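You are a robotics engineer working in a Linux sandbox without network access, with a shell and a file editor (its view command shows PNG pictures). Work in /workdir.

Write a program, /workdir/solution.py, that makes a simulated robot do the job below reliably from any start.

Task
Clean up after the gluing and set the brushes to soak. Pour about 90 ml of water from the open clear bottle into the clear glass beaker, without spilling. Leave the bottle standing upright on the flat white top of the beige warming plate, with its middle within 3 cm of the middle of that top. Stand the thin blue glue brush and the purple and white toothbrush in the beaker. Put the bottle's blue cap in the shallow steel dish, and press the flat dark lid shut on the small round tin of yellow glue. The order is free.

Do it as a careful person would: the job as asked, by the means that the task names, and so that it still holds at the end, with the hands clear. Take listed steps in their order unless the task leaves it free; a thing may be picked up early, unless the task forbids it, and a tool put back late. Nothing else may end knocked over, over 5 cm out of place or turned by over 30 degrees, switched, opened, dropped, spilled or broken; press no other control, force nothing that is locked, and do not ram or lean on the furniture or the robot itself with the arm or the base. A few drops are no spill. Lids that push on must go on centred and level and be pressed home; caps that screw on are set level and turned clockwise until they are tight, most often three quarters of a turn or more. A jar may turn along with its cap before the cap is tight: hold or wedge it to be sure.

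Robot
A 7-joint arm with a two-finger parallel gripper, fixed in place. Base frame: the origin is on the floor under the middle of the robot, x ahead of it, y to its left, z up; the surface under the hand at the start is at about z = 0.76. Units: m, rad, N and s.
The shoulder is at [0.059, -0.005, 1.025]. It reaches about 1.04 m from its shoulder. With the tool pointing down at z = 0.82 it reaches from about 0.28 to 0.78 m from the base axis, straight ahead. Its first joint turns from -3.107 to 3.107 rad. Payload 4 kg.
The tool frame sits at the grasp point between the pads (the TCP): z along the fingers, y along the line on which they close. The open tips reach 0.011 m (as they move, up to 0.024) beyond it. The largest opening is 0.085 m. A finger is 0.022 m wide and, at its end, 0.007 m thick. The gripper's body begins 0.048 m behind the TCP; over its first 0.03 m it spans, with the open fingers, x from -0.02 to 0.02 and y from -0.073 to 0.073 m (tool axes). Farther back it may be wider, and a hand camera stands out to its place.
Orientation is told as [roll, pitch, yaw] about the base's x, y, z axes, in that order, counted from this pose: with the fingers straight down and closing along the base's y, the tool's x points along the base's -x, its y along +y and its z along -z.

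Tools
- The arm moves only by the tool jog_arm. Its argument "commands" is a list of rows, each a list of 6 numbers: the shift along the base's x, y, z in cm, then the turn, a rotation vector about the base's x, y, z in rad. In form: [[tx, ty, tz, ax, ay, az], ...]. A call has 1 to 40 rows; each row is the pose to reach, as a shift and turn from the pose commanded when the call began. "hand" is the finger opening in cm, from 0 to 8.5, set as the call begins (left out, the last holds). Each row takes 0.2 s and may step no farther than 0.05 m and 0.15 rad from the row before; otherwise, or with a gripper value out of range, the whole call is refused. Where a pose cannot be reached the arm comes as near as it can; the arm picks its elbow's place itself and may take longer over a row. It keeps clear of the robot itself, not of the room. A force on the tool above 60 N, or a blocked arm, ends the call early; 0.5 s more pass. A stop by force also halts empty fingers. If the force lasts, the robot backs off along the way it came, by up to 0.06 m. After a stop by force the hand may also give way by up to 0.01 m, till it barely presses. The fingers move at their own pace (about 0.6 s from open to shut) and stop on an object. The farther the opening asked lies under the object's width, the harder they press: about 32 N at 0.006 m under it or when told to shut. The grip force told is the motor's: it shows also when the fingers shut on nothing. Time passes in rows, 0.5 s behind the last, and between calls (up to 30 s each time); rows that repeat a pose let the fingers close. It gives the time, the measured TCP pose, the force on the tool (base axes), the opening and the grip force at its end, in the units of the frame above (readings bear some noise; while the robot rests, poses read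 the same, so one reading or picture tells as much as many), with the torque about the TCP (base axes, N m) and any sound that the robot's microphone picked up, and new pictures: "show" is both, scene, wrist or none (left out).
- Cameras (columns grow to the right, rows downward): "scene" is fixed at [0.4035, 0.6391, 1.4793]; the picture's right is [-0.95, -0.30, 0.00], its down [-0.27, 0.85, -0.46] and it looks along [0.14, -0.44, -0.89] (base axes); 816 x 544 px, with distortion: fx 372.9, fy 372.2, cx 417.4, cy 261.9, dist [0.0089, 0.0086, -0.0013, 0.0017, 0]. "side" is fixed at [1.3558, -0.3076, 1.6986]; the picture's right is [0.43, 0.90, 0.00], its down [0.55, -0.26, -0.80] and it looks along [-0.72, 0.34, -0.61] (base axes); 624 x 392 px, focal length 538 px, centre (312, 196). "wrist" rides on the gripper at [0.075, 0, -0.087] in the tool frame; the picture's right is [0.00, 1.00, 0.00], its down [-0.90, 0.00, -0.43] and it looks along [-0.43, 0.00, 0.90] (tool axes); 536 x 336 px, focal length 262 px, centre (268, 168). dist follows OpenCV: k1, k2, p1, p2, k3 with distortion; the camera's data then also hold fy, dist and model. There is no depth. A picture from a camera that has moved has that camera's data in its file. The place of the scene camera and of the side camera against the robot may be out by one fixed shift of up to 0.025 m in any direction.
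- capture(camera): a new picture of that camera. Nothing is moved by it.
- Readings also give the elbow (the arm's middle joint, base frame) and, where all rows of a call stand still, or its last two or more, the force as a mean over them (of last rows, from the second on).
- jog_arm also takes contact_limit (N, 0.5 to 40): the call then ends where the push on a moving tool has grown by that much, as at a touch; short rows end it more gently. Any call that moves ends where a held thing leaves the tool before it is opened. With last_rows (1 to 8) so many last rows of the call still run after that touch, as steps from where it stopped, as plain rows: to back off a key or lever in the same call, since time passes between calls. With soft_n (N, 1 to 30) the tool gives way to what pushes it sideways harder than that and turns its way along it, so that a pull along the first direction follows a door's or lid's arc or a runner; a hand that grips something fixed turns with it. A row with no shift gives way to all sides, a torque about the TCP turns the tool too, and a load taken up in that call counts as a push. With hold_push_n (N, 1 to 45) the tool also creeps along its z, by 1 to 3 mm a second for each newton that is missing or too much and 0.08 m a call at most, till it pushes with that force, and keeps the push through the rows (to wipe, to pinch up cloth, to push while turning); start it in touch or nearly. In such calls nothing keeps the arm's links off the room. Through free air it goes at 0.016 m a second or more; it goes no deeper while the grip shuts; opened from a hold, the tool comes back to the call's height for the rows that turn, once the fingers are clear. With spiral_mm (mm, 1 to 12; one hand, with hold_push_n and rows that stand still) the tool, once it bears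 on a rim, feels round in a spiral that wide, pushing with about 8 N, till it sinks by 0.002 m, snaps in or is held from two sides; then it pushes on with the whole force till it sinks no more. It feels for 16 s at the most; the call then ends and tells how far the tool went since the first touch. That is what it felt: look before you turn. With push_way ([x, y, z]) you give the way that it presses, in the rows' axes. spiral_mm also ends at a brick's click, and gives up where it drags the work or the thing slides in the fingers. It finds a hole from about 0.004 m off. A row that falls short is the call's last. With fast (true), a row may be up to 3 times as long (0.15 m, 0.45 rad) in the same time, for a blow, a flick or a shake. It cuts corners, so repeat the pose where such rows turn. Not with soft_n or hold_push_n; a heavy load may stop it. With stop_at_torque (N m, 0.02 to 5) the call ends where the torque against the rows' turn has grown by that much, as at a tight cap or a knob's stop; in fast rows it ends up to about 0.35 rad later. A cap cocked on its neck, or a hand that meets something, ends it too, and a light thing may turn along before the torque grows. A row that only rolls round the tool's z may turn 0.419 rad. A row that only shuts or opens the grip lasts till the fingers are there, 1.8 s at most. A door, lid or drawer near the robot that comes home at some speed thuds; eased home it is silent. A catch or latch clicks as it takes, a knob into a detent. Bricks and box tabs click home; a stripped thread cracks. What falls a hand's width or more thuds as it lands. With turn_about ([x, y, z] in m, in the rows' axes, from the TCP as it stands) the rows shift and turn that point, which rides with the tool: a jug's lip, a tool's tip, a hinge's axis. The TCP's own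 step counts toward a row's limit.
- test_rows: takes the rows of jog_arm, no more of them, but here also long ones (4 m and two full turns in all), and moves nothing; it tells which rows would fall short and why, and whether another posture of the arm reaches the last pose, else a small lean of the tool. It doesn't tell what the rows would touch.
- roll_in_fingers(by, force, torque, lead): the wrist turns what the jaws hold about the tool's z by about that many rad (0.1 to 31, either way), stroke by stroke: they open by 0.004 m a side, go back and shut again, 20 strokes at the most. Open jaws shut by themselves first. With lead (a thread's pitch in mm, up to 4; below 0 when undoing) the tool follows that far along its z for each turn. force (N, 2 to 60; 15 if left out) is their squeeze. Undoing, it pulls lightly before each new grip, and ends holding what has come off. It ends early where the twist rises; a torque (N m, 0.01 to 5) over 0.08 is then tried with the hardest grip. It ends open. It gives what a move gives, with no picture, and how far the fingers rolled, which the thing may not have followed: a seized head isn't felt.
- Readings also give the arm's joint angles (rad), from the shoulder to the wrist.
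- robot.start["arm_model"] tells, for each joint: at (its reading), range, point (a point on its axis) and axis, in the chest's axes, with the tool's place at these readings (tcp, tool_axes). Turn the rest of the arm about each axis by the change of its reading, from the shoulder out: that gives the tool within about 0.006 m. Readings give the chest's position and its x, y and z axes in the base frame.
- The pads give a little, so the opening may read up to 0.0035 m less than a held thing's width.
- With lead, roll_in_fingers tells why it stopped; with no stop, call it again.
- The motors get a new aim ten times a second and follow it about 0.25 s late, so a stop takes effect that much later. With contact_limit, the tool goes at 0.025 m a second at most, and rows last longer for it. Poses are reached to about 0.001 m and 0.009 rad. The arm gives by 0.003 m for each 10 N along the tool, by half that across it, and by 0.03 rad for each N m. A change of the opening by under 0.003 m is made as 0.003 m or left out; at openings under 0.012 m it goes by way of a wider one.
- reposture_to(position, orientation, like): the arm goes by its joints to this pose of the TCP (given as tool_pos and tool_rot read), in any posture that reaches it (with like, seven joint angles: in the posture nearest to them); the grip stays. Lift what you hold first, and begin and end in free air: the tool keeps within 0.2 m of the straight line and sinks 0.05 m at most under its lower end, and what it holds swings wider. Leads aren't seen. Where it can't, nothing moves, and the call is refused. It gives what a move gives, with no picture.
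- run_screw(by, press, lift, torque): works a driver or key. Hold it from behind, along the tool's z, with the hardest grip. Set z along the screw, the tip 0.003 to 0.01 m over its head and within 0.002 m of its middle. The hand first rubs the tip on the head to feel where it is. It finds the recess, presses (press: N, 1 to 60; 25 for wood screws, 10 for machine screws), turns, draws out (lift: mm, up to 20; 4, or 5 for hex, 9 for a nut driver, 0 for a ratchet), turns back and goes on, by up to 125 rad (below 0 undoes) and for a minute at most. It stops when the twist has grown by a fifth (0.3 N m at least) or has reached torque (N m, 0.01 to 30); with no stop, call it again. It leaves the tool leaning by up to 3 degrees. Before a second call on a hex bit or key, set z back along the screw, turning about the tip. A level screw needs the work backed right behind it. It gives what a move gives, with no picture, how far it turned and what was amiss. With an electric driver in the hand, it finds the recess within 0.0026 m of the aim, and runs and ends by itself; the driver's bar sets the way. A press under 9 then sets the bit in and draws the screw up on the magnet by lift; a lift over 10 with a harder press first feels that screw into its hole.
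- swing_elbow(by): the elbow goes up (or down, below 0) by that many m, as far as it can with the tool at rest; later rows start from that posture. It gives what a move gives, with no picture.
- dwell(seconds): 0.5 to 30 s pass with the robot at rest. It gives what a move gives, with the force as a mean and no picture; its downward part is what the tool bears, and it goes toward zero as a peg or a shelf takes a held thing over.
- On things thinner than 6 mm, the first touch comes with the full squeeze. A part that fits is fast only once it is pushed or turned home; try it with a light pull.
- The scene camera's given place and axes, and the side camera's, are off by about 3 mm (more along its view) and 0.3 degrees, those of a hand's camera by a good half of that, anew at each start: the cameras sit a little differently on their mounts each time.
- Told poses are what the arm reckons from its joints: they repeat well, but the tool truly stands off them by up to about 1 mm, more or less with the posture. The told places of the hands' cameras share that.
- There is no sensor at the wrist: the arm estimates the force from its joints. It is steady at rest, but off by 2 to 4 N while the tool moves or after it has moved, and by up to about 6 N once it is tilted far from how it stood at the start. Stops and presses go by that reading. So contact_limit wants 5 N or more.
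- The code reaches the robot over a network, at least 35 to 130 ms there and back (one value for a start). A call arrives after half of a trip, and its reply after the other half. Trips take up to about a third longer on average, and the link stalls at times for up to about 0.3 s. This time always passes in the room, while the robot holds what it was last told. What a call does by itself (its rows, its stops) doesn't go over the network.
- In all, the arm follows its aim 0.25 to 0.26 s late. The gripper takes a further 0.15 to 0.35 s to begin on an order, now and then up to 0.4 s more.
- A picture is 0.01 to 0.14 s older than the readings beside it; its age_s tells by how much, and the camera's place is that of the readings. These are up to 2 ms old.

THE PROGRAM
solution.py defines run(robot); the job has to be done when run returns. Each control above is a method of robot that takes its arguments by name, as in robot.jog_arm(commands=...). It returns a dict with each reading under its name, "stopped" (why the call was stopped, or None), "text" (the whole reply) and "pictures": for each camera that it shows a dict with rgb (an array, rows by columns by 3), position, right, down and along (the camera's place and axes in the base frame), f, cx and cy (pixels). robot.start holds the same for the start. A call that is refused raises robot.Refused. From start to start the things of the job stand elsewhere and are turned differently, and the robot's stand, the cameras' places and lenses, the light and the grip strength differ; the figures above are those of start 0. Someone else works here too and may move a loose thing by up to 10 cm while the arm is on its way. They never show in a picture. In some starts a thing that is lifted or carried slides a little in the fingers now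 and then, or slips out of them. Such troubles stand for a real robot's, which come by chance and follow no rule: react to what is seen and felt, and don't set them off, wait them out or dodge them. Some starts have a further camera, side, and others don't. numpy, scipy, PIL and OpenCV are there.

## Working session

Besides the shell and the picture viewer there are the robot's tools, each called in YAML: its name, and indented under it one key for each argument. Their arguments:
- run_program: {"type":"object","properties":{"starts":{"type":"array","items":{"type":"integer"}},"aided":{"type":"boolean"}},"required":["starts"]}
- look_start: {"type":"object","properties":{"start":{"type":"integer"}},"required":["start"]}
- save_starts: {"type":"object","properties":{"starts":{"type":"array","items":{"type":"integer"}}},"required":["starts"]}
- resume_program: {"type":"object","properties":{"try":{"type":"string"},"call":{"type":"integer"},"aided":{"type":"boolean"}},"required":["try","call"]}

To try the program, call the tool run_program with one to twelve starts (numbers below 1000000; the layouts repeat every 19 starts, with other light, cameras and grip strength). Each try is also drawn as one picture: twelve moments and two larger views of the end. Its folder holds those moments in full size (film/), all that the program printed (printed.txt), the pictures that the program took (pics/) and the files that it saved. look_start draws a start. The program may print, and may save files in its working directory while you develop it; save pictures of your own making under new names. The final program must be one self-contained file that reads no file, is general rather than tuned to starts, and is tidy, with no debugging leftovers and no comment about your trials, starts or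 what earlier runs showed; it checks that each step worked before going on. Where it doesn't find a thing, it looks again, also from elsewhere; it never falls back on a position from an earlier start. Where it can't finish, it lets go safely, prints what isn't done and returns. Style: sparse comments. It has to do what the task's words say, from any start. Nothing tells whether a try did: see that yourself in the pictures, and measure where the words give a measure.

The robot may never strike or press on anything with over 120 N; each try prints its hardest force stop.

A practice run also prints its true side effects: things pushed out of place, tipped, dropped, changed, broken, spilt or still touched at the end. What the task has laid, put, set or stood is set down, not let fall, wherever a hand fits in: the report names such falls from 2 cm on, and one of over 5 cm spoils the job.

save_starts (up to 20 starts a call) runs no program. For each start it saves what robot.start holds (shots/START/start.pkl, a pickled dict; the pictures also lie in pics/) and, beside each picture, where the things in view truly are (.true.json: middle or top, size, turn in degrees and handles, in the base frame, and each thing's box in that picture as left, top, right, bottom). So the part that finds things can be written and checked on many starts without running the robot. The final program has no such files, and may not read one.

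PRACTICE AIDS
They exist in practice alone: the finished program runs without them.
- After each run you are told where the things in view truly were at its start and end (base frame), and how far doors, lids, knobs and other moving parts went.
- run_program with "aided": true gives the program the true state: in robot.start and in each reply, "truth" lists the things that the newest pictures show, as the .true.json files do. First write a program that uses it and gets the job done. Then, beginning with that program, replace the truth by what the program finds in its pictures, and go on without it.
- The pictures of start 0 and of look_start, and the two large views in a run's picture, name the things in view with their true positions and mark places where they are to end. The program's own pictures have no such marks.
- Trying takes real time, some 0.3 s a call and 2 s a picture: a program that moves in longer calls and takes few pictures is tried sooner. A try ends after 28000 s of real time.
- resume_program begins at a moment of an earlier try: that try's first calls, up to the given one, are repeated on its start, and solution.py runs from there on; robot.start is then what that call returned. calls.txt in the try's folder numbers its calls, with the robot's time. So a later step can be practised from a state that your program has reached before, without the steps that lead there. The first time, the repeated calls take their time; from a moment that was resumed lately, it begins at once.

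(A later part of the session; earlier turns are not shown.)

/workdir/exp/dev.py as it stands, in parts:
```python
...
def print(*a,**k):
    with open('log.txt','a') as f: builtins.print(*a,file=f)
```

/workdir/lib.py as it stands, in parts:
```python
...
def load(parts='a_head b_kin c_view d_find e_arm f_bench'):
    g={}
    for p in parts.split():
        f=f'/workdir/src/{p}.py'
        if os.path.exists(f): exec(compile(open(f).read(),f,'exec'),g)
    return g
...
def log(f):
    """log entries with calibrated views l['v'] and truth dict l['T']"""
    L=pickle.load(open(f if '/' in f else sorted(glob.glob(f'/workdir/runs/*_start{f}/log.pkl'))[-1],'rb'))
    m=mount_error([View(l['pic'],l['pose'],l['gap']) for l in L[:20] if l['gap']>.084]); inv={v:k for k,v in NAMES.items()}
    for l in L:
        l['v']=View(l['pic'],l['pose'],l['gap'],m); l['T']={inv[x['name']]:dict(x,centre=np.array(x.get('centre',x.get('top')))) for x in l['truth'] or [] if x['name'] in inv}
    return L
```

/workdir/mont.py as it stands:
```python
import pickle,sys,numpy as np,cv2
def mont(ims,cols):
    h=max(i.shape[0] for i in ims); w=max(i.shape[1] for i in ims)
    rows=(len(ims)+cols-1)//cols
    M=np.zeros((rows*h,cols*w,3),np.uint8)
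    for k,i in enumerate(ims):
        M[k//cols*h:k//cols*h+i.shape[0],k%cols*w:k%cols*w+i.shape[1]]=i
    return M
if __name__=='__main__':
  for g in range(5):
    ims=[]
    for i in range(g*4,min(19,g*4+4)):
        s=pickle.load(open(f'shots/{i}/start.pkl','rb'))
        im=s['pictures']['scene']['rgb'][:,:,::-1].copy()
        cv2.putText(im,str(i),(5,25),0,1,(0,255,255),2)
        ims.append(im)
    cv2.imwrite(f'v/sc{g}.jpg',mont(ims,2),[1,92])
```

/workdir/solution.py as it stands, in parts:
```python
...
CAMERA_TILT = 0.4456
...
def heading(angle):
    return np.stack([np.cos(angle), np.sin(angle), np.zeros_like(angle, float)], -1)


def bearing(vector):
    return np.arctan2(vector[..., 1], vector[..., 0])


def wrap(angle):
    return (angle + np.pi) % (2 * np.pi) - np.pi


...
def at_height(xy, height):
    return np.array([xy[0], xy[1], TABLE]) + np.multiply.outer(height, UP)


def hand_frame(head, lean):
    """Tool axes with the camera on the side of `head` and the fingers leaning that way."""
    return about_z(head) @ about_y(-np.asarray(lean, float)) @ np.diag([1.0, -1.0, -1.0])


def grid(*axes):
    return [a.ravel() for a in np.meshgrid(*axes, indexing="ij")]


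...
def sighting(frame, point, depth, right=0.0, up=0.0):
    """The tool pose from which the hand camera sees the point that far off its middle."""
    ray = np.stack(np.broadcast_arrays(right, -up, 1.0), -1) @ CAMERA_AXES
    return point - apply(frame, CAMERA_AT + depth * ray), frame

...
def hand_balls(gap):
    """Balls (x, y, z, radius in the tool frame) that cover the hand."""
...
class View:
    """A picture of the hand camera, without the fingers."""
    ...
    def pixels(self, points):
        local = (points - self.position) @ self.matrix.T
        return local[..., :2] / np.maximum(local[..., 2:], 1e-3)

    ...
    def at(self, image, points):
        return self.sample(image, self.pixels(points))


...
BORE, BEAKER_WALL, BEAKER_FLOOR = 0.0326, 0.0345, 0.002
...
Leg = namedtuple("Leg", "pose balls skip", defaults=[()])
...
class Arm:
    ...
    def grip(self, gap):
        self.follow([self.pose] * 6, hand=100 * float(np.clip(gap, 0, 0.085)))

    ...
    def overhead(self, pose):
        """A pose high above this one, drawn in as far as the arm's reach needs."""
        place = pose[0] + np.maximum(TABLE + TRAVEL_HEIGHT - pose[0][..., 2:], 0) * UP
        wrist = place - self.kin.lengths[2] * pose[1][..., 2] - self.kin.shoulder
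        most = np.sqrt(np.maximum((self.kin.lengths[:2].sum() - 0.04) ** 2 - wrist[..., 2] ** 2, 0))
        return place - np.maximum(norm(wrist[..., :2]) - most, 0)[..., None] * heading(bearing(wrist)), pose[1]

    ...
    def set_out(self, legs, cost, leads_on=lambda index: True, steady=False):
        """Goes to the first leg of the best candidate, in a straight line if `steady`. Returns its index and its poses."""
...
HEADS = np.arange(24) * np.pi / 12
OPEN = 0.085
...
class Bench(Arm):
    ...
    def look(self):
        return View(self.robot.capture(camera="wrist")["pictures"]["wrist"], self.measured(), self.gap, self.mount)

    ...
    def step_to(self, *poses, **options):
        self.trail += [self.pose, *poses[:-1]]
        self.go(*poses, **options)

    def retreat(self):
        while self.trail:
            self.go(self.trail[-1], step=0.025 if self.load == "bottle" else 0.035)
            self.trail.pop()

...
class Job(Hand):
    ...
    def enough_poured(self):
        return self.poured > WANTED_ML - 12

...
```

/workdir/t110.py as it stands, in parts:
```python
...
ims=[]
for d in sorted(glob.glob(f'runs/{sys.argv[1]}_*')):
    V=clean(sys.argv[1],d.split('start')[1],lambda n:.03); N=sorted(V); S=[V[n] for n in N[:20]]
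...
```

```bash
cd /workdir && cat src/i_run.py build.sh && cat > exp/r_both.py <<'EOF'


import pickle


class Measured(Job):
    def closeups(self, tag):
        xy, out = self.spots["beaker"].xy, []
        head, dep, dist = grid(HEADS, [.3, .4, .5], [.19, .22, .25])
        pose = sighting(hand_frame(head + np.pi, -(np.pi / 2 - dep - CAMERA_TILT)), at_height(xy, .03), dist[:, None])
        wide = hand_balls(OPEN) + [0, 0, 0, 0.012 * bool(self.standing)]
        legs = [Leg(self.overhead(pose), wide), Leg(pose, wide)]
        cost = 1.0 * dep + 2 * dist
        self.grip(OPEN)
        for k in range(2):
            try:
                i, (_, p) = self.set_out(legs, cost)
            except NoWay:
                break
            self.step_to(p)
            out.append((self.look().shot, self.mount, xy))
            self.retreat()
            cost = cost + np.maximum(1.2 - np.abs(wrap(head - head[i])), 0)
        pickle.dump(out, open(f"close_{tag}.pkl", "wb"))
        print("close-ups", tag, len(out), "gauge", self.poured)

    def park_bottle(self):
        super().park_bottle()
        if self.enough_poured() and not self.standing:
            self.closeups("dry")

    def __init__(self, robot):
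        super().__init__(robot)
        JOBS.append(self)


JOBS, Job, plain_run = [], Measured, run


def run(robot):
    plain_run(robot)
    if len(JOBS[0].standing) == 2:
        with suppress(Failed):
            JOBS[0].closeups("brushes")
EOF
./build.sh src/[a-z]_*.py exp/r_both.py; tail -n 75 solution.py | head -40
```

```text
    # ---- the whole

    def steps(self):
        """Each step with its check."""
        steps = {"pour the water": (self.pour, self.enough_poured),
                 "park the bottle": (self.park_bottle, self.bottle_parked),
                 "put the cap in the dish": (self.stow_cap, self.cap_stowed),
                 "shut the tin": (self.shut_tin, self.tin_shut)}
        for name in STICK:
            steps[f"stand the {name} in the beaker"] = partial(self.soak, name), partial(self.soaking, name)
        return steps

    def tried(self, action, title):
        """False if the action fails or says so."""
        try:
            result = action()
            return result is None or bool(result)
        except (Failed, ValueError, self.robot.Refused) as trouble:
            print(f"{title}: {trouble}")
            self.recover()
            if isinstance(trouble, NoWay):
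                self.room.leeway = min(self.room.leeway + 0.003, 0.006)
            return False

    def work(self):
        """Goes through the steps till all are found done in one round. Returns those that are not."""
        for tries in (3, 2, 1, 0):
            undone = []
            for title, (action, check) in self.steps().items():
                self.room.leeway = 0.0
                if not self.tried(check, title):
                    undone.append(title)
                    waits = title.startswith("stand") and tries > 1 and not self.enough_poured()
                    for _ in range(0 if waits else tries):
                        self.tried(action, title)
                        if self.tried(check, title):
                            break
            if not undone:
                break
        return undone


def run(robot):
    job = Job(robot)
    undone = job.work() if job.tried(job.survey, "look round") else list(job.steps())
    print("Not done: " + "; ".join(undone) if undone else "The job is done.")
#!/bin/bash
cd /workdir; cat "$@" > solution.py; python3 -m py_compile solution.py && echo built
built
            result = action()
            return result is None or bool(result)
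        except (Failed, ValueError, self.robot.Refused) as trouble:
            print(f"{title}: {trouble}")
            self.recover()
            if isinstance(trouble, NoWay):
                self.room.leeway = min(self.room.leeway + 0.003, 0.006)
            return False

    def work(self):
        """Goes through the steps till all are found done in one round. Returns those that are not."""
        for tries in (3, 2, 1, 0):
            undone = []
            for title, (action, check) in self.steps().items():
                self.room.leeway = 0.0
                if not self.tried(check, title):
                    undone.append(title)
                    waits = title.startswith("stand") and tries > 1 and not self.enough_poured()
                    for _ in range(0 if waits else tries):
                        self.tried(action, title)
                        if self.tried(check, title):
                            break
            if not undone:
                break
        return undone


def run(robot):
    job = Job(robot)
    undone = job.work() if job.tried(job.survey, "look round") else list(job.steps())
    print("Not done: " + "; ".join(undone) if undone else "The job is done.")


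import pickle


class Measured(Job):
    def closeups(self, tag):
        xy, out = self.spots["beaker"].xy, []
        head, dep, dist = grid(HEADS, [.3, .4, .5], [.19, .22, .25])
```

run_program:
  starts: [78000,78001,78002,78003,78004,78005,78006,78007,78008,78009,78010,78011]

```text
start 78000: the program ran to its end; ended at 607 s after 302 calls; force stops 0; side effects: none; picture: runs/050_start78000/film.png
truly, at the start (base frame, m): rinse bottle middle [0.264, 0.294, 0.828], turned 59.0 degrees; lab beaker middle [0.253, 0.394, 0.807], turned 179.0 degrees; warming plate top [0.497, -0.03, 0.834], turned -90.0 degrees; glue brush middle [0.475, 0.57, 0.766], turned -88.0 degrees; toothbrush middle [0.269, 0.552, 0.765], turned -144.0 degrees; cap middle [0.43, 0.52, 0.773], turned -90.0 degrees; screw dish middle [0.385, 0.4, 0.774], turned -90.0 degrees; tin of ultraviolet glue middle [0.643, 0.516, 0.77], turned -144.0 degrees; cell charger plug middle [0.218, 0.2, 0.865], turned 90.0 degrees; tool pot middle [0.555, 0.288, 0.809], turned -90.0 degrees; cell charger cord middle [0.303, 0.182, 0.775]; glue tin lid middle [0.45, 0.29, 0.764], turned -90.0 degrees; cell charger middle [0.497, 0.17, 0.774], turned 90.0 degrees; cell charger key middle [0.548, 0.203, 0.786], slid to -0.0 (shut 0.0, open 0.002); warming plate plug middle [0.218, 0.0, 0.865], turned 90.0 degrees; alcohol dish middle [0.56, 0.48, 0.844], slid to -0.0 (shut 0.0, open 0.007)
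truly, at the end (base frame, m): rinse bottle middle [0.498, -0.031, 0.902], turned -46.0 degrees; lab beaker middle [0.253, 0.394, 0.807], turned 179.0 degrees; warming plate top [0.497, -0.03, 0.834], turned -90.0 degrees; glue brush middle [0.246, 0.401, 0.824], turned -20.0 degrees; toothbrush middle [0.226, 0.39, 0.848], turned -16.0 degrees; cap middle [0.384, 0.4, 0.782], turned -180.0 degrees; screw dish middle [0.385, 0.4, 0.774], turned -90.0 degrees; tin of ultraviolet glue middle [0.64, 0.519, 0.77], turned -143.0 degrees; cell charger plug middle [0.218, 0.2, 0.865], turned 90.0 degrees; cell charger cord middle [0.303, 0.182, 0.775]; black wiping cloth middle [0.345, 0.652, 0.772], its own corners [[0.283, 0.68, 0.764], [0.294, 0.629, 0.782], [0.388, 0.619, 0.791], [0.41, 0.643, 0.76]], 36% lying open; warming plate plug middle [0.218, 0.0, 0.865], turned 90.0 degrees
truly, parts that move: cell charger key slides from 0 (shut) to 2 (open) mm: -0 at the start, -0 to -0 on the way, -0 at the end; alcohol dish slides from 0 (shut) to 7 (open) mm: -0 at the start, -0 to -0 on the way, -0 at the end; warming plate dial turns from -90 (shut) to 90 (open) degrees: -90 at the start, -90 to -90 on the way, -90 at the end; ultraviolet box lid turns from 0 (shut) to 100 (open) degrees: -0 at the start, -0 to -0 on the way, -0 at the end; screen cleaner spray trigger turns from 0 (shut) to 20 (open) degrees: -0 at the start, -0 to -0 on the way, -0 at the end; warming plate key slides from 0 (shut) to 2 (open) mm: -0 at the start, -0 to -0 on the way, -0 at the end; ultraviolet lamp box key slides from 0 (shut) to 2 (open) mm: -0 at the start, -0 to -0 on the way, -0 at the end
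close-ups dry 2 gauge 87.0
The job is done.
close-ups brushes 2 gauge 87.0

start 78001: the program ran to its end; ended at 636 s after 294 calls; force stops 0; side effects: none; picture: runs/050_start78001/film.png
truly, at the start (base frame, m): rinse bottle middle [0.452, 0.37, 0.828], turned -175.0 degrees; lab beaker middle [0.219, 0.595, 0.807], turned -72.0 degrees; warming plate top [0.497, -0.08, 0.834], turned -90.0 degrees; glue brush middle [0.64, 0.461, 0.766], turned -103.0 degrees; toothbrush middle [0.286, 0.479, 0.765], turned 5.0 degrees; cap middle [0.43, 0.47, 0.773], turned -90.0 degrees; screw dish middle [0.344, 0.362, 0.774], turned 173.0 degrees; tin of ultraviolet glue middle [0.658, 0.191, 0.77], turned -89.0 degrees; cell charger plug middle [0.218, 0.15, 0.865], turned 90.0 degrees; cell charger cord middle [0.303, 0.132, 0.775]; glue tin lid middle [0.45, 0.24, 0.764], turned -90.0 degrees
truly, at the end (base frame, m): rinse bottle middle [0.498, -0.08, 0.902], turned 118.0 degrees; lab beaker middle [0.218, 0.594, 0.807], turned -72.0 degrees; warming plate top [0.497, -0.08, 0.834], turned -90.0 degrees; glue brush middle [0.226, 0.593, 0.824], turned 169.0 degrees; toothbrush middle [0.238, 0.577, 0.85], turned 176.0 degrees; cap middle [0.344, 0.361, 0.782], turned 76.0 degrees; screw dish middle [0.344, 0.362, 0.774], turned 173.0 degrees; tin of ultraviolet glue middle [0.654, 0.192, 0.77], turned -89.0 degrees; black wiping cloth middle [0.345, 0.602, 0.772], its own corners [[0.283, 0.63, 0.764], [0.294, 0.579, 0.782], [0.388, 0.569, 0.791], [0.41, 0.593, 0.76]], 36% lying open; cell charger plug middle [0.218, 0.15, 0.865], turned 90.0 degrees; teal screwdriver middle [0.349, 0.805, 0.768], turned 13.0 degrees
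truly, parts that move: alcohol dish slides from 0 (shut) to 7 (open) mm: -0 at the start, -0 to -0 on the way, -0 at the end; cell charger key slides from 0 (shut) to 2 (open) mm: -0 at the start, -0 to -0 on the way, -0 at the end; warming plate dial turns from -90 (shut) to 90 (open) degrees: -90 at the start, -90 to -90 on the way, -90 at the end; ultraviolet box lid turns from 0 (shut) to 100 (open) degrees: -0 at the start, -0 to -0 on the way, -0 at the end; warming plate key slides from 0 (shut) to 2 (open) mm: -0 at the start, -0 to -0 on the way, -0 at the end; screen cleaner spray trigger turns from 0 (shut) to 20 (open) degrees: -0 at the start, -0 to -0 on the way, -0 at the end; ultraviolet lamp box key slides from 0 (shut) to 2 (open) mm: -0 at the start, -0 to -0 on the way, -0 at the end
close-ups dry 2 gauge 89.0
The job is done.
close-ups brushes 2 gauge 89.0

start 78002: the program ran to its end; ended at 560 s after 294 calls; force stops 0; side effects: none; picture: runs/050_start78002/film.png
truly, at the start (base frame, m): rinse bottle middle [0.303, -0.398, 0.828], turned -129.0 degrees; lab beaker middle [0.271, -0.188, 0.807], turned -107.0 degrees; warming plate top [0.547, -0.53, 0.834], turned -90.0 degrees; glue brush middle [0.589, -0.134, 0.766], turned -17.0 degrees; toothbrush middle [0.34, 0.04, 0.765], turned 0.0 degrees; cap middle [0.48, 0.02, 0.773], turned -90.0 degrees; screw dish middle [0.435, -0.1, 0.774], turned -90.0 degrees; tin of ultraviolet glue middle [0.771, 0.025, 0.77], turned -119.0 degrees; alcohol dish middle [0.61, -0.02, 0.844], slid to -0.0 (shut 0.0, open 0.007); cell charger plug middle [0.268, -0.3, 0.865], turned 90.0 degrees; glue tin lid middle [0.5, -0.21, 0.764], turned -90.0 degrees; tool pot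 middle [0.605, -0.212, 0.809], turned -90.0 degrees; alcohol dispenser middle [0.61, -0.02, 0.797], turned -90.0 degrees; cell charger cord middle [0.353, -0.318, 0.775]; cell charger key middle [0.598, -0.297, 0.786], slid to -0.0 (shut 0.0, open 0.002); cell charger middle [0.547, -0.33, 0.774], turned 90.0 degrees
truly, at the end (base frame, m): rinse bottle middle [0.549, -0.531, 0.902], turned -7.0 degrees; lab beaker middle [0.271, -0.188, 0.807], turned -107.0 degrees; warming plate top [0.547, -0.53, 0.834], turned -90.0 degrees; glue brush middle [0.264, -0.192, 0.825], turned 42.0 degrees; toothbrush middle [0.261, -0.213, 0.847], turned 42.0 degrees; cap middle [0.435, -0.099, 0.782], turned 151.0 degrees; screw dish middle [0.435, -0.1, 0.774], turned -90.0 degrees; tin of ultraviolet glue middle [0.773, 0.021, 0.77], turned -120.0 degrees; cell charger plug middle [0.268, -0.3, 0.865], turned 90.0 degrees; warming plate plug middle [0.268, -0.5, 0.865], turned 90.0 degrees; cell charger cord middle [0.353, -0.318, 0.775]
truly, parts that move: alcohol dish slides from 0 (shut) to 7 (open) mm: -0 at the start, -0 to -0 on the way, -0 at the end; cell charger key slides from 0 (shut) to 2 (open) mm: -0 at the start, -0 to -0 on the way, -0 at the end; warming plate key slides from 0 (shut) to 2 (open) mm: -0 at the start, -0 to -0 on the way, -0 at the end; flex cable end turns from -100 (shut) to 100 (open) degrees: -0 at the start, -0 to -0 on the way, -0 at the end; warming plate dial turns from -90 (shut) to 90 (open) degrees: -90 at the start, -90 to -90 on the way, -90 at the end; screen cleaner spray trigger turns from 0 (shut) to 20 (open) degrees: -0 at the start, -0 to -0 on the way, -0 at the end; ultraviolet box lid turns from 0 (shut) to 100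 (open) degrees: -0 at the start, -0 to -0 on the way, -0 at the end
close-ups dry 2 gauge 86.5
The job is done.
close-ups brushes 2 gauge 86.5

start 78003: the program ran to its end; ended at 566 s after 299 calls; force stops 0; side effects: none; picture: runs/050_start78003/film.png
truly, at the start (base frame, m): rinse bottle middle [0.385, -0.215, 0.828], turned -118.0 degrees; lab beaker middle [0.295, 0.12, 0.807], turned -135.0 degrees; warming plate top [0.547, -0.33, 0.834], turned -90.0 degrees; glue brush middle [0.595, 0.1, 0.766], turned 13.0 degrees; toothbrush middle [0.339, 0.266, 0.765], turned -4.0 degrees; cap middle [0.48, 0.22, 0.773], turned -90.0 degrees; screw dish middle [0.435, 0.1, 0.774], turned -90.0 degrees; tin of ultraviolet glue middle [0.815, 0.188, 0.77], turned -60.0 degrees; cell charger plug middle [0.268, -0.1, 0.865], turned 90.0 degrees; cell charger cord middle [0.353, -0.118, 0.775]; glue tin lid middle [0.5, -0.01, 0.764], turned -90.0 degrees; tool pot middle [0.605, -0.012, 0.809], turned -90.0 degrees; warming plate plug middle [0.268, -0.3, 0.865], turned 90.0 degrees; cell charger middle [0.547, -0.13, 0.774], turned 90.0 degrees; alcohol dish middle [0.61, 0.18, 0.844], slid to -0.0 (shut 0.0, open 0.007); cell charger key middle [0.598, -0.097, 0.786], slid to -0.0 (shut 0.0, open 0.002)
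truly, at the end (base frame, m): rinse bottle middle [0.547, -0.331, 0.902], turned -98.0 degrees; lab beaker middle [0.295, 0.12, 0.807], turned -135.0 degrees; warming plate top [0.547, -0.33, 0.834], turned -90.0 degrees; glue brush middle [0.291, 0.126, 0.825], turned -45.0 degrees; toothbrush middle [0.274, 0.128, 0.849], turned -54.0 degrees; cap middle [0.435, 0.099, 0.782], turned 105.0 degrees; screw dish middle [0.435, 0.1, 0.774], turned -90.0 degrees; tin of ultraviolet glue middle [0.816, 0.183, 0.77], turned -60.0 degrees; black wiping cloth middle [0.395, 0.352, 0.772], its own corners [[0.333, 0.38, 0.764], [0.344, 0.329, 0.782], [0.438, 0.319, 0.791], [0.46, 0.343, 0.76]], 36% lying open; cell charger plug middle [0.268, -0.1, 0.865], turned 90.0 degrees; alcohol dish middle [0.61, 0.18, 0.844], slid to -0.0 (shut 0.0, open 0.007); alcohol dispenser middle [0.61, 0.18, 0.797], turned -90.0 degrees
truly, parts that move: alcohol dish slides from 0 (shut) to 7 (open) mm: -0 at the start, -0 to -0 on the way, -0 at the end; cell charger key slides from 0 (shut) to 2 (open) mm: -0 at the start, -0 to -0 on the way, -0 at the end; warming plate dial turns from -90 (shut) to 90 (open) degrees: -90 at the start, -90 to -90 on the way, -90 at the end; ultraviolet box lid turns from 0 (shut) to 100 (open) degrees: -0 at the start, -0 to -0 on the way, -0 at the end; flex cable end turns from -100 (shut) to 100 (open) degrees: -0 at the start, -0 to -0 on the way, -0 at the end; warming plate key slides from 0 (shut) to 2 (open) mm: -0 at the start, -0 to -0 on the way, -0 at the end; screen cleaner spray trigger turns from 0 (shut) to 20 (open) degrees: -0 at the start, -0 to -0 on the way, -0 at the end; ultraviolet lamp box key slides from 0 (shut) to 2 (open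) mm: -0 at the start, -0 to -0 on the way, -0 at the end
pour the water: the bottle has slid in the fingers
close-ups dry 2 gauge 80.0
The job is done.
close-ups brushes 2 gauge 80.0

start 78004: the program ran to its end; ended at 662 s after 348 calls; force stops 0; side effects: none; picture: runs/050_start78004/film.png
truly, at the start (base frame, m): rinse bottle middle [0.326, 0.062, 0.828], turned -62.0 degrees; lab beaker middle [0.33, 0.221, 0.807], turned -178.0 degrees; warming plate top [0.597, -0.28, 0.834], turned -90.0 degrees; glue brush middle [0.765, 0.251, 0.766], turned -132.0 degrees; toothbrush middle [0.39, 0.29, 0.765], turned 0.0 degrees; cap middle [0.53, 0.27, 0.773], turned -90.0 degrees; screw dish middle [0.443, 0.049, 0.774], turned 9.0 degrees; tin of ultraviolet glue middle [0.766, -0.011, 0.77], turned 38.0 degrees; cell charger plug middle [0.318, -0.05, 0.865], turned 90.0 degrees; alcohol dish middle [0.66, 0.23, 0.844], slid to -0.0 (shut 0.0, open 0.007); glue tin lid middle [0.55, 0.04, 0.764], turned -90.0 degrees; alcohol dispenser middle [0.66, 0.23, 0.797], turned -90.0 degrees; black wiping cloth middle [0.445, 0.402, 0.772], its own corners [[0.383, 0.43, 0.764], [0.394, 0.379, 0.782], [0.488, 0.369, 0.791], [0.51, 0.393, 0.76]], 36% lying open; tool pot middle [0.655, 0.038, 0.809], turned -90.0 degrees; cell charger cord middle [0.403, -0.069, 0.775]; cell charger key middle [0.648, -0.047, 0.786], slid to -0.0 (shut 0.0, open 0.002)
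truly, at the end (base frame, m): rinse bottle middle [0.595, -0.279, 0.902], turned -12.0 degrees; lab beaker middle [0.33, 0.221, 0.807], turned -178.0 degrees; warming plate top [0.597, -0.28, 0.834], turned -90.0 degrees; glue brush middle [0.321, 0.224, 0.825], turned -56.0 degrees; toothbrush middle [0.323, 0.244, 0.847], turned -57.0 degrees; cap middle [0.443, 0.051, 0.782], turned -179.0 degrees; screw dish middle [0.443, 0.049, 0.774], turned 9.0 degrees; tin of ultraviolet glue middle [0.769, -0.014, 0.77], turned 38.0 degrees; black wiping cloth middle [0.445, 0.402, 0.772], its own corners [[0.383, 0.43, 0.764], [0.394, 0.379, 0.782], [0.488, 0.369, 0.791], [0.51, 0.393, 0.76]], 36% lying open; cell charger plug middle [0.318, -0.05, 0.865], turned 90.0 degrees
truly, parts that move: alcohol dish slides from 0 (shut) to 7 (open) mm: -0 at the start, -0 to -0 on the way, -0 at the end; cell charger key slides from 0 (shut) to 2 (open) mm: -0 at the start, -0 to -0 on the way, -0 at the end; ultraviolet box lid turns from 0 (shut) to 100 (open) degrees: -0 at the start, -0 to -0 on the way, -0 at the end; warming plate dial turns from -90 (shut) to 90 (open) degrees: -90 at the start, -90 to -90 on the way, -90 at the end; warming plate key slides from 0 (shut) to 2 (open) mm: -0 at the start, -0 to -0 on the way, -0 at the end; screen cleaner spray trigger turns from 0 (shut) to 20 (open) degrees: -0 at the start, -0 to -0 on the way, -0 at the end; ultraviolet lamp box key slides from 0 (shut) to 2 (open) mm: -0 at the start, -0 to -0 on the way, -0 at the end
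close-ups dry 2 gauge 96.0
shut the tin: the arm was stopped on its way
The job is done.
close-ups brushes 2 gauge 96.0

start 78005: the program ran to its end; ended at 554 s after 286 calls; force stops 0; side effects: none; picture: runs/050_start78005/film.png
truly, at the start (base frame, m): rinse bottle middle [0.306, 0.19, 0.828], turned 71.0 degrees; lab beaker middle [0.269, 0.357, 0.807], turned -60.0 degrees; warming plate top [0.547, -0.13, 0.834], turned -90.0 degrees; glue brush middle [0.584, 0.278, 0.766], turned 0.0 degrees; toothbrush middle [0.34, 0.44, 0.765], turned 0.0 degrees; cap middle [0.48, 0.42, 0.773], turned -90.0 degrees; screw dish middle [0.394, 0.312, 0.774], turned -105.0 degrees; tin of ultraviolet glue middle [0.76, 0.137, 0.77], turned -55.0 degrees; cell charger plug middle [0.268, 0.1, 0.865], turned 90.0 degrees
truly, at the end (base frame, m): rinse bottle middle [0.547, -0.129, 0.902], turned -96.0 degrees; lab beaker middle [0.269, 0.357, 0.807], turned -60.0 degrees; warming plate top [0.547, -0.13, 0.834], turned -90.0 degrees; glue brush middle [0.265, 0.363, 0.824], turned -19.0 degrees; toothbrush middle [0.246, 0.355, 0.848], turned -18.0 degrees; cap middle [0.395, 0.31, 0.782], turned 59.0 degrees; screw dish middle [0.394, 0.312, 0.774], turned -105.0 degrees; tin of ultraviolet glue middle [0.763, 0.14, 0.77], turned -54.0 degrees; cell charger plug middle [0.268, 0.1, 0.865], turned 90.0 degrees; black wiping cloth middle [0.395, 0.552, 0.772], its own corners [[0.333, 0.58, 0.764], [0.344, 0.529, 0.782], [0.438, 0.519, 0.791], [0.46, 0.543, 0.76]], 36% lying open; cell charger cord middle [0.353, 0.082, 0.775]
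truly, parts that move: alcohol dish slides from 0 (shut) to 7 (open) mm: -0 at the start, -0 to -0 on the way, -0 at the end; cell charger key slides from 0 (shut) to 2 (open) mm: -0 at the start, -0 to -0 on the way, -0 at the end; warming plate dial turns from -90 (shut) to 90 (open) degrees: -90 at the start, -90 to -90 on the way, -90 at the end; ultraviolet box lid turns from 0 (shut) to 100 (open) degrees: -0 at the start, -0 to -0 on the way, -0 at the end; screen cleaner spray trigger turns from 0 (shut) to 20 (open) degrees: -0 at the start, -0 to -0 on the way, -0 at the end; warming plate key slides from 0 (shut) to 2 (open) mm: -0 at the start, -0 to -0 on the way, -0 at the end; ultraviolet lamp box key slides from 0 (shut) to 2 (open) mm: -0 at the start, -0 to -0 on the way, -0 at the end
close-ups dry 2 gauge 91.0
The job is done.
close-ups brushes 2 gauge 91.0

start 78006: the program ran to its end; ended at 634 s after 298 calls; force stops 0; side effects: none; picture: runs/050_start78006/film.png
truly, at the start (base frame, m): rinse bottle middle [0.345, 0.227, 0.828], turned -66.0 degrees; lab beaker middle [0.235, 0.368, 0.807], turned 164.0 degrees; warming plate top [0.497, -0.08, 0.834], turned -90.0 degrees; glue brush middle [0.631, 0.4, 0.766], turned -103.0 degrees; toothbrush middle [0.287, 0.499, 0.765], turned -177.0 degrees; cap middle [0.43, 0.47, 0.773], turned -90.0 degrees; screw dish middle [0.365, 0.381, 0.774], turned -94.0 degrees; tin of ultraviolet glue middle [0.725, 0.298, 0.77], turned 72.0 degrees; warming plate middle [0.497, -0.08, 0.797], turned 90.0 degrees; warming plate dial middle [0.57, -0.058, 0.791], turned to -90.0 degrees (shut -90.0, open 90.0); warming plate plug middle [0.218, -0.05, 0.865], turned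 90.0 degrees; cell charger middle [0.497, 0.12, 0.774], turned 90.0 degrees; cell charger key middle [0.548, 0.153, 0.786], slid to -0.0 (shut 0.0, open 0.002); warming plate cord middle [0.308, -0.069, 0.774]; cell charger plug middle [0.218, 0.15, 0.865], turned 90.0 degrees; cell charger cord middle [0.303, 0.132, 0.775]
truly, at the end (base frame, m): rinse bottle middle [0.499, -0.08, 0.902], turned -155.0 degrees; lab beaker middle [0.235, 0.367, 0.807], turned 164.0 degrees; warming plate top [0.497, -0.08, 0.834], turned -90.0 degrees; glue brush middle [0.227, 0.372, 0.824], turned -9.0 degrees; toothbrush middle [0.212, 0.362, 0.848], turned -7.0 degrees; cap middle [0.365, 0.38, 0.782], turned 45.0 degrees; screw dish middle [0.365, 0.381, 0.774], turned -94.0 degrees; tin of ultraviolet glue middle [0.729, 0.294, 0.77], turned 72.0 degrees; cell charger plug middle [0.218, 0.15, 0.865], turned 90.0 degrees; cell charger cord middle [0.303, 0.132, 0.775]; black wiping cloth middle [0.345, 0.603, 0.772], its own corners [[0.283, 0.63, 0.764], [0.294, 0.579, 0.782], [0.388, 0.569, 0.791], [0.41, 0.593, 0.76]], 36% lying open
truly, parts that move: warming plate dial turns from -90 (shut) to 90 (open) degrees: -90 at the start, -90 to -90 on the way, -90 at the end; cell charger key slides from 0 (shut) to 2 (open) mm: -0 at the start, -0 to -0 on the way, -0 at the end; alcohol dish slides from 0 (shut) to 7 (open) mm: -0 at the start, -0 to -0 on the way, -0 at the end; ultraviolet box lid turns from 0 (shut) to 100 (open) degrees: -0 at the start, -0 to -0 on the way, -0 at the end; screen cleaner spray trigger turns from 0 (shut) to 20 (open) degrees: -0 at the start, -0 to -0 on the way, -0 at the end; warming plate key slides from 0 (shut) to 2 (open)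 mm: -0 at the start, -0 to -0 on the way, -0 at the end; ultraviolet lamp box key slides from 0 (shut) to 2 (open) mm: -0 at the start, -0 to -0 on the way, -0 at the end
close-ups dry 2 gauge 87.5
The job is done.
close-ups brushes 2 gauge 87.5

start 78007: the program ran to its end; ended at 532 s after 280 calls; force stops 0; side effects: none; picture: runs/050_start78007/film.png
truly, at the start (base frame, m): rinse bottle middle [0.225, 0.214, 0.828], turned -115.0 degrees; lab beaker middle [0.254, 0.345, 0.807], turned 69.0 degrees; warming plate top [0.497, -0.13, 0.834], turned -90.0 degrees; glue brush middle [0.546, 0.294, 0.766], turned -13.0 degrees; toothbrush middle [0.29, 0.44, 0.765], turned 0.0 degrees; cap middle [0.43, 0.42, 0.773], turned -90.0 degrees; screw dish middle [0.385, 0.3, 0.774], turned -90.0 degrees; tin of ultraviolet glue middle [0.659, 0.194, 0.77], turned 85.0 degrees; cell charger plug middle [0.218, 0.1, 0.865], turned 90.0 degrees
truly, at the end (base frame, m): rinse bottle middle [0.499, -0.126, 0.902], turned 91.0 degrees; lab beaker middle [0.254, 0.345, 0.807], turned 70.0 degrees; warming plate top [0.497, -0.13, 0.834], turned -90.0 degrees; glue brush middle [0.248, 0.342, 0.825], turned 0.0 degrees; toothbrush middle [0.279, 0.345, 0.846], turned 165.0 degrees; cap middle [0.385, 0.301, 0.782], turned 151.0 degrees; screw dish middle [0.385, 0.3, 0.774], turned -90.0 degrees; tin of ultraviolet glue middle [0.657, 0.198, 0.77], turned 86.0 degrees; cell charger plug middle [0.218, 0.1, 0.865], turned 90.0 degrees; black wiping cloth middle [0.345, 0.552, 0.772], its own corners [[0.283, 0.58, 0.764], [0.294, 0.529, 0.782], [0.388, 0.519, 0.791], [0.41, 0.543, 0.76]], 36% lying open; cell charger cord middle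 [0.303, 0.082, 0.775]; alcohol dish middle [0.56, 0.38, 0.844], slid to -0.0 (shut 0.0, open 0.007)
truly, parts that move: alcohol dish slides from 0 (shut) to 7 (open) mm: -0 at the start, -0 to -0 on the way, -0 at the end; cell charger key slides from 0 (shut) to 2 (open) mm: -0 at the start, -0 to -0 on the way, -0 at the end; warming plate dial turns from -90 (shut) to 90 (open) degrees: -90 at the start, -90 to -90 on the way, -90 at the end; ultraviolet box lid turns from 0 (shut) to 100 (open) degrees: -0 at the start, -0 to -0 on the way, -0 at the end; screen cleaner spray trigger turns from 0 (shut) to 20 (open) degrees: -0 at the start, -0 to -0 on the way, -0 at the end; warming plate key slides from 0 (shut) to 2 (open) mm: -0 at the start, -0 to -0 on the way, -0 at the end; ultraviolet lamp box key slides from 0 (shut) to 2 (open) mm: -0 at the start, -0 to -0 on the way, -0 at the end
close-ups dry 2 gauge 87.5
The job is done.
close-ups brushes 2 gauge 87.5

start 78008: the program ran to its end; ended at 604 s after 307 calls; force stops 0; side effects: none; picture: runs/050_start78008/film.png
truly, at the start (base frame, m): rinse bottle middle [0.294, 0.208, 0.828], turned 48.0 degrees; lab beaker middle [0.293, 0.346, 0.807], turned -147.0 degrees; warming plate top [0.547, -0.13, 0.834], turned -90.0 degrees; glue brush middle [0.679, 0.373, 0.766], turned -89.0 degrees; toothbrush middle [0.351, 0.471, 0.765], turned -9.0 degrees; cap middle [0.48, 0.42, 0.773], turned -90.0 degrees; screw dish middle [0.439, 0.318, 0.774], turned -82.0 degrees; tin of ultraviolet glue middle [0.801, 0.138, 0.77], turned 84.0 degrees; warming plate plug middle [0.268, -0.1, 0.865], turned 90.0 degrees; cell charger plug middle [0.268, 0.1, 0.865], turned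 90.0 degrees; warming plate middle [0.547, -0.13, 0.797], turned 90.0 degrees; warming plate key middle [0.614, -0.052, 0.793], slid to -0.0 (shut 0.0, open 0.002); cell charger middle [0.547, 0.07, 0.774], turned 90.0 degrees; warming plate cord middle [0.358, -0.119, 0.774]; warming plate dial middle [0.62, -0.108, 0.791], turned to -90.0 degrees (shut -90.0, open 90.0); cell charger cord middle [0.353, 0.082, 0.775]
truly, at the end (base frame, m): rinse bottle middle [0.546, -0.13, 0.902], turned 135.0 degrees; lab beaker middle [0.293, 0.346, 0.807], turned -147.0 degrees; warming plate top [0.547, -0.13, 0.834], turned -90.0 degrees; glue brush middle [0.285, 0.35, 0.824], turned -21.0 degrees; toothbrush middle [0.31, 0.33, 0.847], turned 161.0 degrees; cap middle [0.439, 0.318, 0.782], turned -30.0 degrees; screw dish middle [0.439, 0.318, 0.774], turned -82.0 degrees; tin of ultraviolet glue middle [0.805, 0.136, 0.77], turned 82.0 degrees; cell charger plug middle [0.268, 0.1, 0.865], turned 90.0 degrees; black wiping cloth middle [0.395, 0.552, 0.772], its own corners [[0.333, 0.58, 0.764], [0.344, 0.529, 0.782], [0.438, 0.519, 0.791], [0.46, 0.543, 0.76]], 36% lying open; cell charger cord middle [0.353, 0.082, 0.775]; alcohol dish middle [0.61, 0.38, 0.844], slid to -0.0 (shut 0.0, open 0.007)
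truly, parts that move: warming plate key slides from 0 (shut) to 2 (open) mm: -0 at the start, -0 to -0 on the way, -0 at the end; warming plate dial turns from -90 (shut) to 90 (open) degrees: -90 at the start, -90 to -90 on the way, -90 at the end; alcohol dish slides from 0 (shut) to 7 (open) mm: -0 at the start, -0 to -0 on the way, -0 at the end; cell charger key slides from 0 (shut) to 2 (open) mm: -0 at the start, -0 to -0 on the way, -0 at the end; ultraviolet box lid turns from 0 (shut) to 100 (open) degrees: -0 at the start, -0 to -0 on the way, -0 at the end; screen cleaner spray trigger turns from 0 (shut) to 20 (open) degrees: -0 at the start, -0 to -0 on the way, -0 at the end; ultraviolet lamp box key slides from 0 (shut) to 2 (open) mm: -0 at the start, -0 to -0 on the way, -0 at the end
close-ups dry 2 gauge 88.0
The job is done.
close-ups brushes 2 gauge 88.0

start 78009: the program ran to its end; ended at 607 s after 297 calls; force stops 0; side effects: none; picture: runs/050_start78009/film.png
truly, at the start (base frame, m): rinse bottle middle [0.345, -0.004, 0.828], turned -102.0 degrees; lab beaker middle [0.273, 0.325, 0.807], turned 81.0 degrees; warming plate top [0.547, -0.33, 0.834], turned -90.0 degrees; glue brush middle [0.53, 0.121, 0.766], turned -84.0 degrees; toothbrush middle [0.34, 0.24, 0.765], turned 0.0 degrees; cap middle [0.48, 0.22, 0.773], turned -90.0 degrees; screw dish middle [0.348, 0.146, 0.774], turned 92.0 degrees; tin of ultraviolet glue middle [0.796, 0.219, 0.77], turned 62.0 degrees; cell charger plug middle [0.268, -0.1, 0.865], turned 90.0 degrees; warming plate plug middle [0.268, -0.3, 0.865], turned 90.0 degrees; cell charger cord middle [0.353, -0.118, 0.775]; glue tin lid middle [0.5, -0.01, 0.764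], turned -90.0 degrees; cell charger middle [0.547, -0.13, 0.774], turned 90.0 degrees; tool pot middle [0.605, -0.012, 0.809], turned -90.0 degrees; cell charger key middle [0.598, -0.097, 0.786], slid to -0.0 (shut 0.0, open 0.002)
truly, at the end (base frame, m): rinse bottle middle [0.548, -0.332, 0.902], turned -102.0 degrees; lab beaker middle [0.273, 0.325, 0.807], turned 81.0 degrees; warming plate top [0.547, -0.33, 0.834], turned -90.0 degrees; glue brush middle [0.267, 0.331, 0.825], turned -10.0 degrees; toothbrush middle [0.251, 0.323, 0.849], turned -19.0 degrees; cap middle [0.348, 0.146, 0.782], turned -61.0 degrees; screw dish middle [0.348, 0.146, 0.774], turned 92.0 degrees; tin of ultraviolet glue middle [0.798, 0.214, 0.77], turned 62.0 degrees; black wiping cloth middle [0.395, 0.353, 0.772], its own corners [[0.333, 0.38, 0.764], [0.344, 0.329, 0.782], [0.438, 0.319, 0.791], [0.46, 0.343, 0.76]], 36% lying open; teal screwdriver middle [0.399, 0.555, 0.768], turned 13.0 degrees
truly, parts that move: cell charger key slides from 0 (shut) to 2 (open) mm: -0 at the start, -0 to -0 on the way, -0 at the end; alcohol dish slides from 0 (shut) to 7 (open) mm: -0 at the start, -0 to -0 on the way, -0 at the end; warming plate dial turns from -90 (shut) to 90 (open) degrees: -90 at the start, -90 to -90 on the way, -90 at the end; ultraviolet box lid turns from 0 (shut) to 100 (open) degrees: -0 at the start, -0 to -0 on the way, -0 at the end; flex cable end turns from -100 (shut) to 100 (open) degrees: -0 at the start, -0 to -0 on the way, -0 at the end; screen cleaner spray trigger turns from 0 (shut) to 20 (open) degrees: -0 at the start, -0 to -0 on the way, -0 at the end; warming plate key slides from 0 (shut) to 2 (open) mm: -0 at the start, -0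 to -0 on the way, -0 at the end; ultraviolet lamp box key slides from 0 (shut) to 2 (open) mm: -0 at the start, -0 to -0 on the way, -0 at the end
close-ups dry 2 gauge 85.5
The job is done.
close-ups brushes 2 gauge 85.5

start 78010: the program ran to its end; ended at 622 s after 308 calls; force stops 0; side effects: none; picture: runs/050_start78010/film.png
truly, at the start (base frame, m): rinse bottle middle [0.333, 0.265, 0.828], turned 54.0 degrees; lab beaker middle [0.249, 0.466, 0.807], turned 63.0 degrees; warming plate top [0.497, -0.03, 0.834], turned -90.0 degrees; glue brush middle [0.498, 0.446, 0.766], turned -98.0 degrees; toothbrush middle [0.29, 0.54, 0.765], turned 0.0 degrees; cap middle [0.43, 0.52, 0.773], turned -90.0 degrees; screw dish middle [0.397, 0.411, 0.774], turned -4.0 degrees; tin of ultraviolet glue middle [0.747, 0.441, 0.77], turned -9.0 degrees; cell charger plug middle [0.218, 0.2, 0.865], turned 90.0 degrees; warming plate plug middle [0.218, 0.0, 0.865], turned 90.0 degrees; cell charger cord middle [0.303, 0.182, 0.775]; cell charger middle [0.497, 0.17, 0.774], turned 90.0 degrees; cell charger key middle [0.548, 0.203, 0.786], slid to -0.0 (shut 0.0, open 0.002); glue tin lid middle [0.45, 0.29, 0.764], turned -90.0 degrees; tool pot middle [0.555, 0.288, 0.809], turned -90.0 degrees; warming plate middle [0.497, -0.03, 0.797], turned 90.0 degrees
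truly, at the end (base frame, m): rinse bottle middle [0.498, -0.03, 0.902], turned -6.0 degrees; lab beaker middle [0.249, 0.466, 0.807], turned 63.0 degrees; warming plate top [0.497, -0.03, 0.834], turned -90.0 degrees; glue brush middle [0.258, 0.469, 0.825], turned 160.0 degrees; toothbrush middle [0.268, 0.45, 0.848], turned 159.0 degrees; cap middle [0.398, 0.411, 0.782], turned -60.0 degrees; screw dish middle [0.397, 0.411, 0.774], turned -4.0 degrees; tin of ultraviolet glue middle [0.751, 0.437, 0.77], turned -10.0 degrees; cell charger plug middle [0.218, 0.2, 0.865], turned 90.0 degrees; black wiping cloth middle [0.345, 0.652, 0.772], its own corners [[0.283, 0.68, 0.764], [0.294, 0.629, 0.782], [0.388, 0.619, 0.791], [0.41, 0.643, 0.76]], 36% lying open; cell charger cord middle [0.303, 0.182, 0.775]; alcohol dish middle [0.56, 0.48, 0.844], slid to -0.0 (shut 0.0, open 0.007)
truly, parts that move: cell charger key slides from 0 (shut) to 2 (open) mm: -0 at the start, -0 to -0 on the way, -0 at the end; alcohol dish slides from 0 (shut) to 7 (open) mm: -0 at the start, -0 to -0 on the way, -0 at the end; warming plate dial turns from -90 (shut) to 90 (open) degrees: -90 at the start, -90 to -90 on the way, -90 at the end; ultraviolet box lid turns from 0 (shut) to 100 (open) degrees: -0 at the start, -0 to -0 on the way, -0 at the end; screen cleaner spray trigger turns from 0 (shut) to 20 (open) degrees: -0 at the start, -0 to -0 on the way, -0 at the end; warming plate key slides from 0 (shut) to 2 (open) mm: -0 at the start, -0 to -0 on the way, -0 at the end; ultraviolet lamp box key slides from 0 (shut) to 2 (open) mm: -0 at the start, -0 to -0 on the way, -0 at the end
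close-ups dry 2 gauge 89.5
The job is done.
close-ups brushes 2 gauge 89.5

start 78011: the program ran to its end; ended at 616 s after 306 calls; force stops 0; side effects: none; picture: runs/050_start78011/film.png
truly, at the start (base frame, m): rinse bottle middle [0.267, 0.22, 0.828], turned -4.0 degrees; lab beaker middle [0.223, 0.407, 0.807], turned -60.0 degrees; warming plate top [0.497, -0.08, 0.834], turned -90.0 degrees; glue brush middle [0.716, 0.301, 0.766], turned 149.0 degrees; toothbrush middle [0.29, 0.49, 0.765], turned 0.0 degrees; cap middle [0.43, 0.47, 0.773], turned -90.0 degrees; screw dish middle [0.417, 0.373, 0.774], turned -97.0 degrees; tin of ultraviolet glue middle [0.769, 0.401, 0.77], turned -52.0 degrees; warming plate middle [0.497, -0.08, 0.797], turned 90.0 degrees; warming plate plug middle [0.218, -0.05, 0.865], turned 90.0 degrees; cell charger plug middle [0.218, 0.15, 0.865], turned 90.0 degrees; cell charger middle [0.497, 0.12, 0.774], turned 90.0 degrees; warming plate dial middle [0.57, -0.058, 0.791], turned to -90.0 degrees (shut -90.0, open 90.0); cell charger key middle [0.548, 0.153, 0.786], slid to -0.0 (shut 0.0, open 0.002); warming plate cord middle [0.308, -0.069, 0.774]; cell charger cord middle [0.303, 0.132, 0.775]
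truly, at the end (base frame, m): rinse bottle middle [0.497, -0.079, 0.902], turned -130.0 degrees; lab beaker middle [0.223, 0.407, 0.807], turned -60.0 degrees; warming plate top [0.497, -0.08, 0.834], turned -90.0 degrees; glue brush middle [0.217, 0.41, 0.825], turned -2.0 degrees; toothbrush middle [0.201, 0.397, 0.847], turned -2.0 degrees; cap middle [0.416, 0.373, 0.782], turned -45.0 degrees; screw dish middle [0.417, 0.373, 0.774], turned -97.0 degrees; tin of ultraviolet glue middle [0.772, 0.397, 0.77], turned -52.0 degrees; cell charger plug middle [0.218, 0.15, 0.865], turned 90.0 degrees; black wiping cloth middle [0.345, 0.602, 0.772], its own corners [[0.283, 0.63, 0.764], [0.294, 0.579, 0.782], [0.388, 0.569, 0.791], [0.41, 0.593, 0.76]], 36% lying open; cell charger cord middle [0.303, 0.132, 0.775]
truly, parts that move: warming plate dial turns from -90 (shut) to 90 (open) degrees: -90 at the start, -90 to -90 on the way, -90 at the end; cell charger key slides from 0 (shut) to 2 (open) mm: -0 at the start, -0 to -0 on the way, -0 at the end; alcohol dish slides from 0 (shut) to 7 (open) mm: -0 at the start, -0 to -0 on the way, -0 at the end; ultraviolet box lid turns from 0 (shut) to 100 (open) degrees: -0 at the start, -0 to -0 on the way, -0 at the end; screen cleaner spray trigger turns from 0 (shut) to 20 (open) degrees: -0 at the start, -0 to -0 on the way, -0 at the end; warming plate key slides from 0 (shut) to 2 (open) mm: -0 at the start, -0 to -0 on the way, -0 at the end; ultraviolet lamp box key slides from 0 (shut) to 2 (open) mm: -0 at the start, -0 to -0 on the way, -0 at the end
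close-ups dry 2 gauge 89.0
The job is done.
close-ups brushes 2 gauge 89.0
```

```bash
cd /workdir && cp bak/solution_039.py solution.py && cat > t113.py <<'EOF'
"""t113.py RUN: level before and after the brushes, from the close-ups"""
from lib import *
from mont import mont
def unroll(v,xy,ml,side=0,half=1.0,n=100,r=BORE):
    a=bearing(at_height(xy,0.)-v.position)+side+np.linspace(-half,half,n)
    return v.at(v.rgb,at_height(xy,.002+ml*1e-6/(np.pi*BORE**2))[:,None]+r*heading(a))
mls=np.arange(125,64.9,-.5); ims=[]
for d in sorted(glob.glob(f'runs/{sys.argv[1]}_*')):
    g0=[l.split()[-1] for l in open(d+'/printed.txt') if 'gauge' in l][0]; line=f'{d[-5:]} gauge {g0}'
    for tag in 'dry','brushes':
        est=[]
        for n,(shot,m,c) in enumerate(pickle.load(open(f'{d}/close_{tag}.pkl','rb'))):
            v=View(*shot,m)
            for side in 0,np.pi:
                g=np.log(unroll(v,c,mls,side,1.1 if side==0 else .9,90).mean(-1)+10)
                e=np.median(np.abs(ndimage.gaussian_filter1d(g,2.5,0,order=1)),1) if side==0 else np.median(-ndimage.gaussian_filter1d(g,2.5,0,order=2),1)
                est.append(float(mls[6:-6][np.argmax(e[6:-6])]))
            if n: continue
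            p=v.pixels(at_height(c,.03)[None])[0]; k=3; w,h=55,42
            x0,y0=int(p[0])-w,int(p[1])-h
            im=cv2.warpAffine(np.uint8(v.rgb[:,:,::-1]),np.float32([[k,0,-k*x0+(k-1)/2],[0,k,-k*y0+(k-1)/2]]),(2*w*k,2*h*k),flags=cv2.INTER_CUBIC)
            im=np.uint8(np.clip((im.astype(float)-np.median(im))*1.8+110,0,255))
            for ml,col in (80,(0,0,255)),(90,(0,255,0)),(100,(255,0,0)):
                z=BEAKER_FLOOR+ml*1e-6/(np.pi*BORE**2); b=bearing(at_height(c,0)-v.position)
                for a in (np.pi-.6,np.pi+.6):
                    q=(v.pixels(at_height(c,z)+BORE*heading(b+a+np.linspace(-.08,.08,3)))-[x0,y0])*k+(k-1)/2
                    cv2.polylines(im,[np.int32(q*8)],False,col,1,cv2.LINE_AA,3)
            im=np.ascontiguousarray(im[::-1,::-1]); cv2.putText(im,d[-5:]+' '+tag,(3,15),0,.5,(0,255,255),1); ims.append(im)
        line+=f' | {tag} {est} {np.median(est)}'
    print(line)
cv2.imwrite('v/s.jpg',mont(ims,6),[1,93])
EOF
python t113.py 050
```

```text
78000 gauge 87.0 | dry [84.0, 88.5, 86.5, 85.5] 86.0 | brushes [98.5, 100.5, 98.5, 94.5] 98.5
78001 gauge 89.0 | dry [85.0, 88.5, 83.5, 87.5] 86.25 | brushes [92.0, 98.5, 95.0, 97.5] 96.25
78002 gauge 86.5 | dry [87.5, 86.0, 87.0, 90.0] 87.25 | brushes [97.5, 97.5, 99.5, 97.0] 97.5
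78003 gauge 80.0 | dry [70.5, 73.5, 73.0, 76.0] 73.25 | brushes [83.0, 84.5, 87.5, 84.5] 84.5
78004 gauge 96.0 | dry [98.0, 95.0, 92.0, 96.0] 95.5 | brushes [98.5, 96.5, 112.0, 110.5] 104.5
78005 gauge 91.0 | dry [89.0, 90.0, 91.0, 95.5] 90.5 | brushes [93.0, 96.0, 94.5, 104.5] 95.25
78006 gauge 87.5 | dry [83.0, 87.0, 87.0, 84.5] 85.75 | brushes [97.5, 90.5, 98.5, 94.5] 96.0
78007 gauge 87.5 | dry [90.0, 90.0, 92.0, 89.0] 90.0 | brushes [98.5, 98.0, 103.0, 102.5] 100.5
78008 gauge 88.0 | dry [87.0, 89.5, 91.0, 88.0] 88.75 | brushes [88.0, 99.5, 99.5, 98.5] 99.0
78009 gauge 85.5 | dry [81.0, 79.0, 84.5, 85.0] 82.75 | brushes [82.5, 82.5, 92.5, 92.0] 87.25
78010 gauge 89.5 | dry [89.0, 84.0, 81.0, 83.5] 83.75 | brushes [89.0, 92.5, 88.5, 91.5] 90.25
78011 gauge 89.0 | dry [92.0, 94.0, 87.0, 91.5] 91.75 | brushes [92.0, 97.5, 102.0, 98.5] 98.0
```

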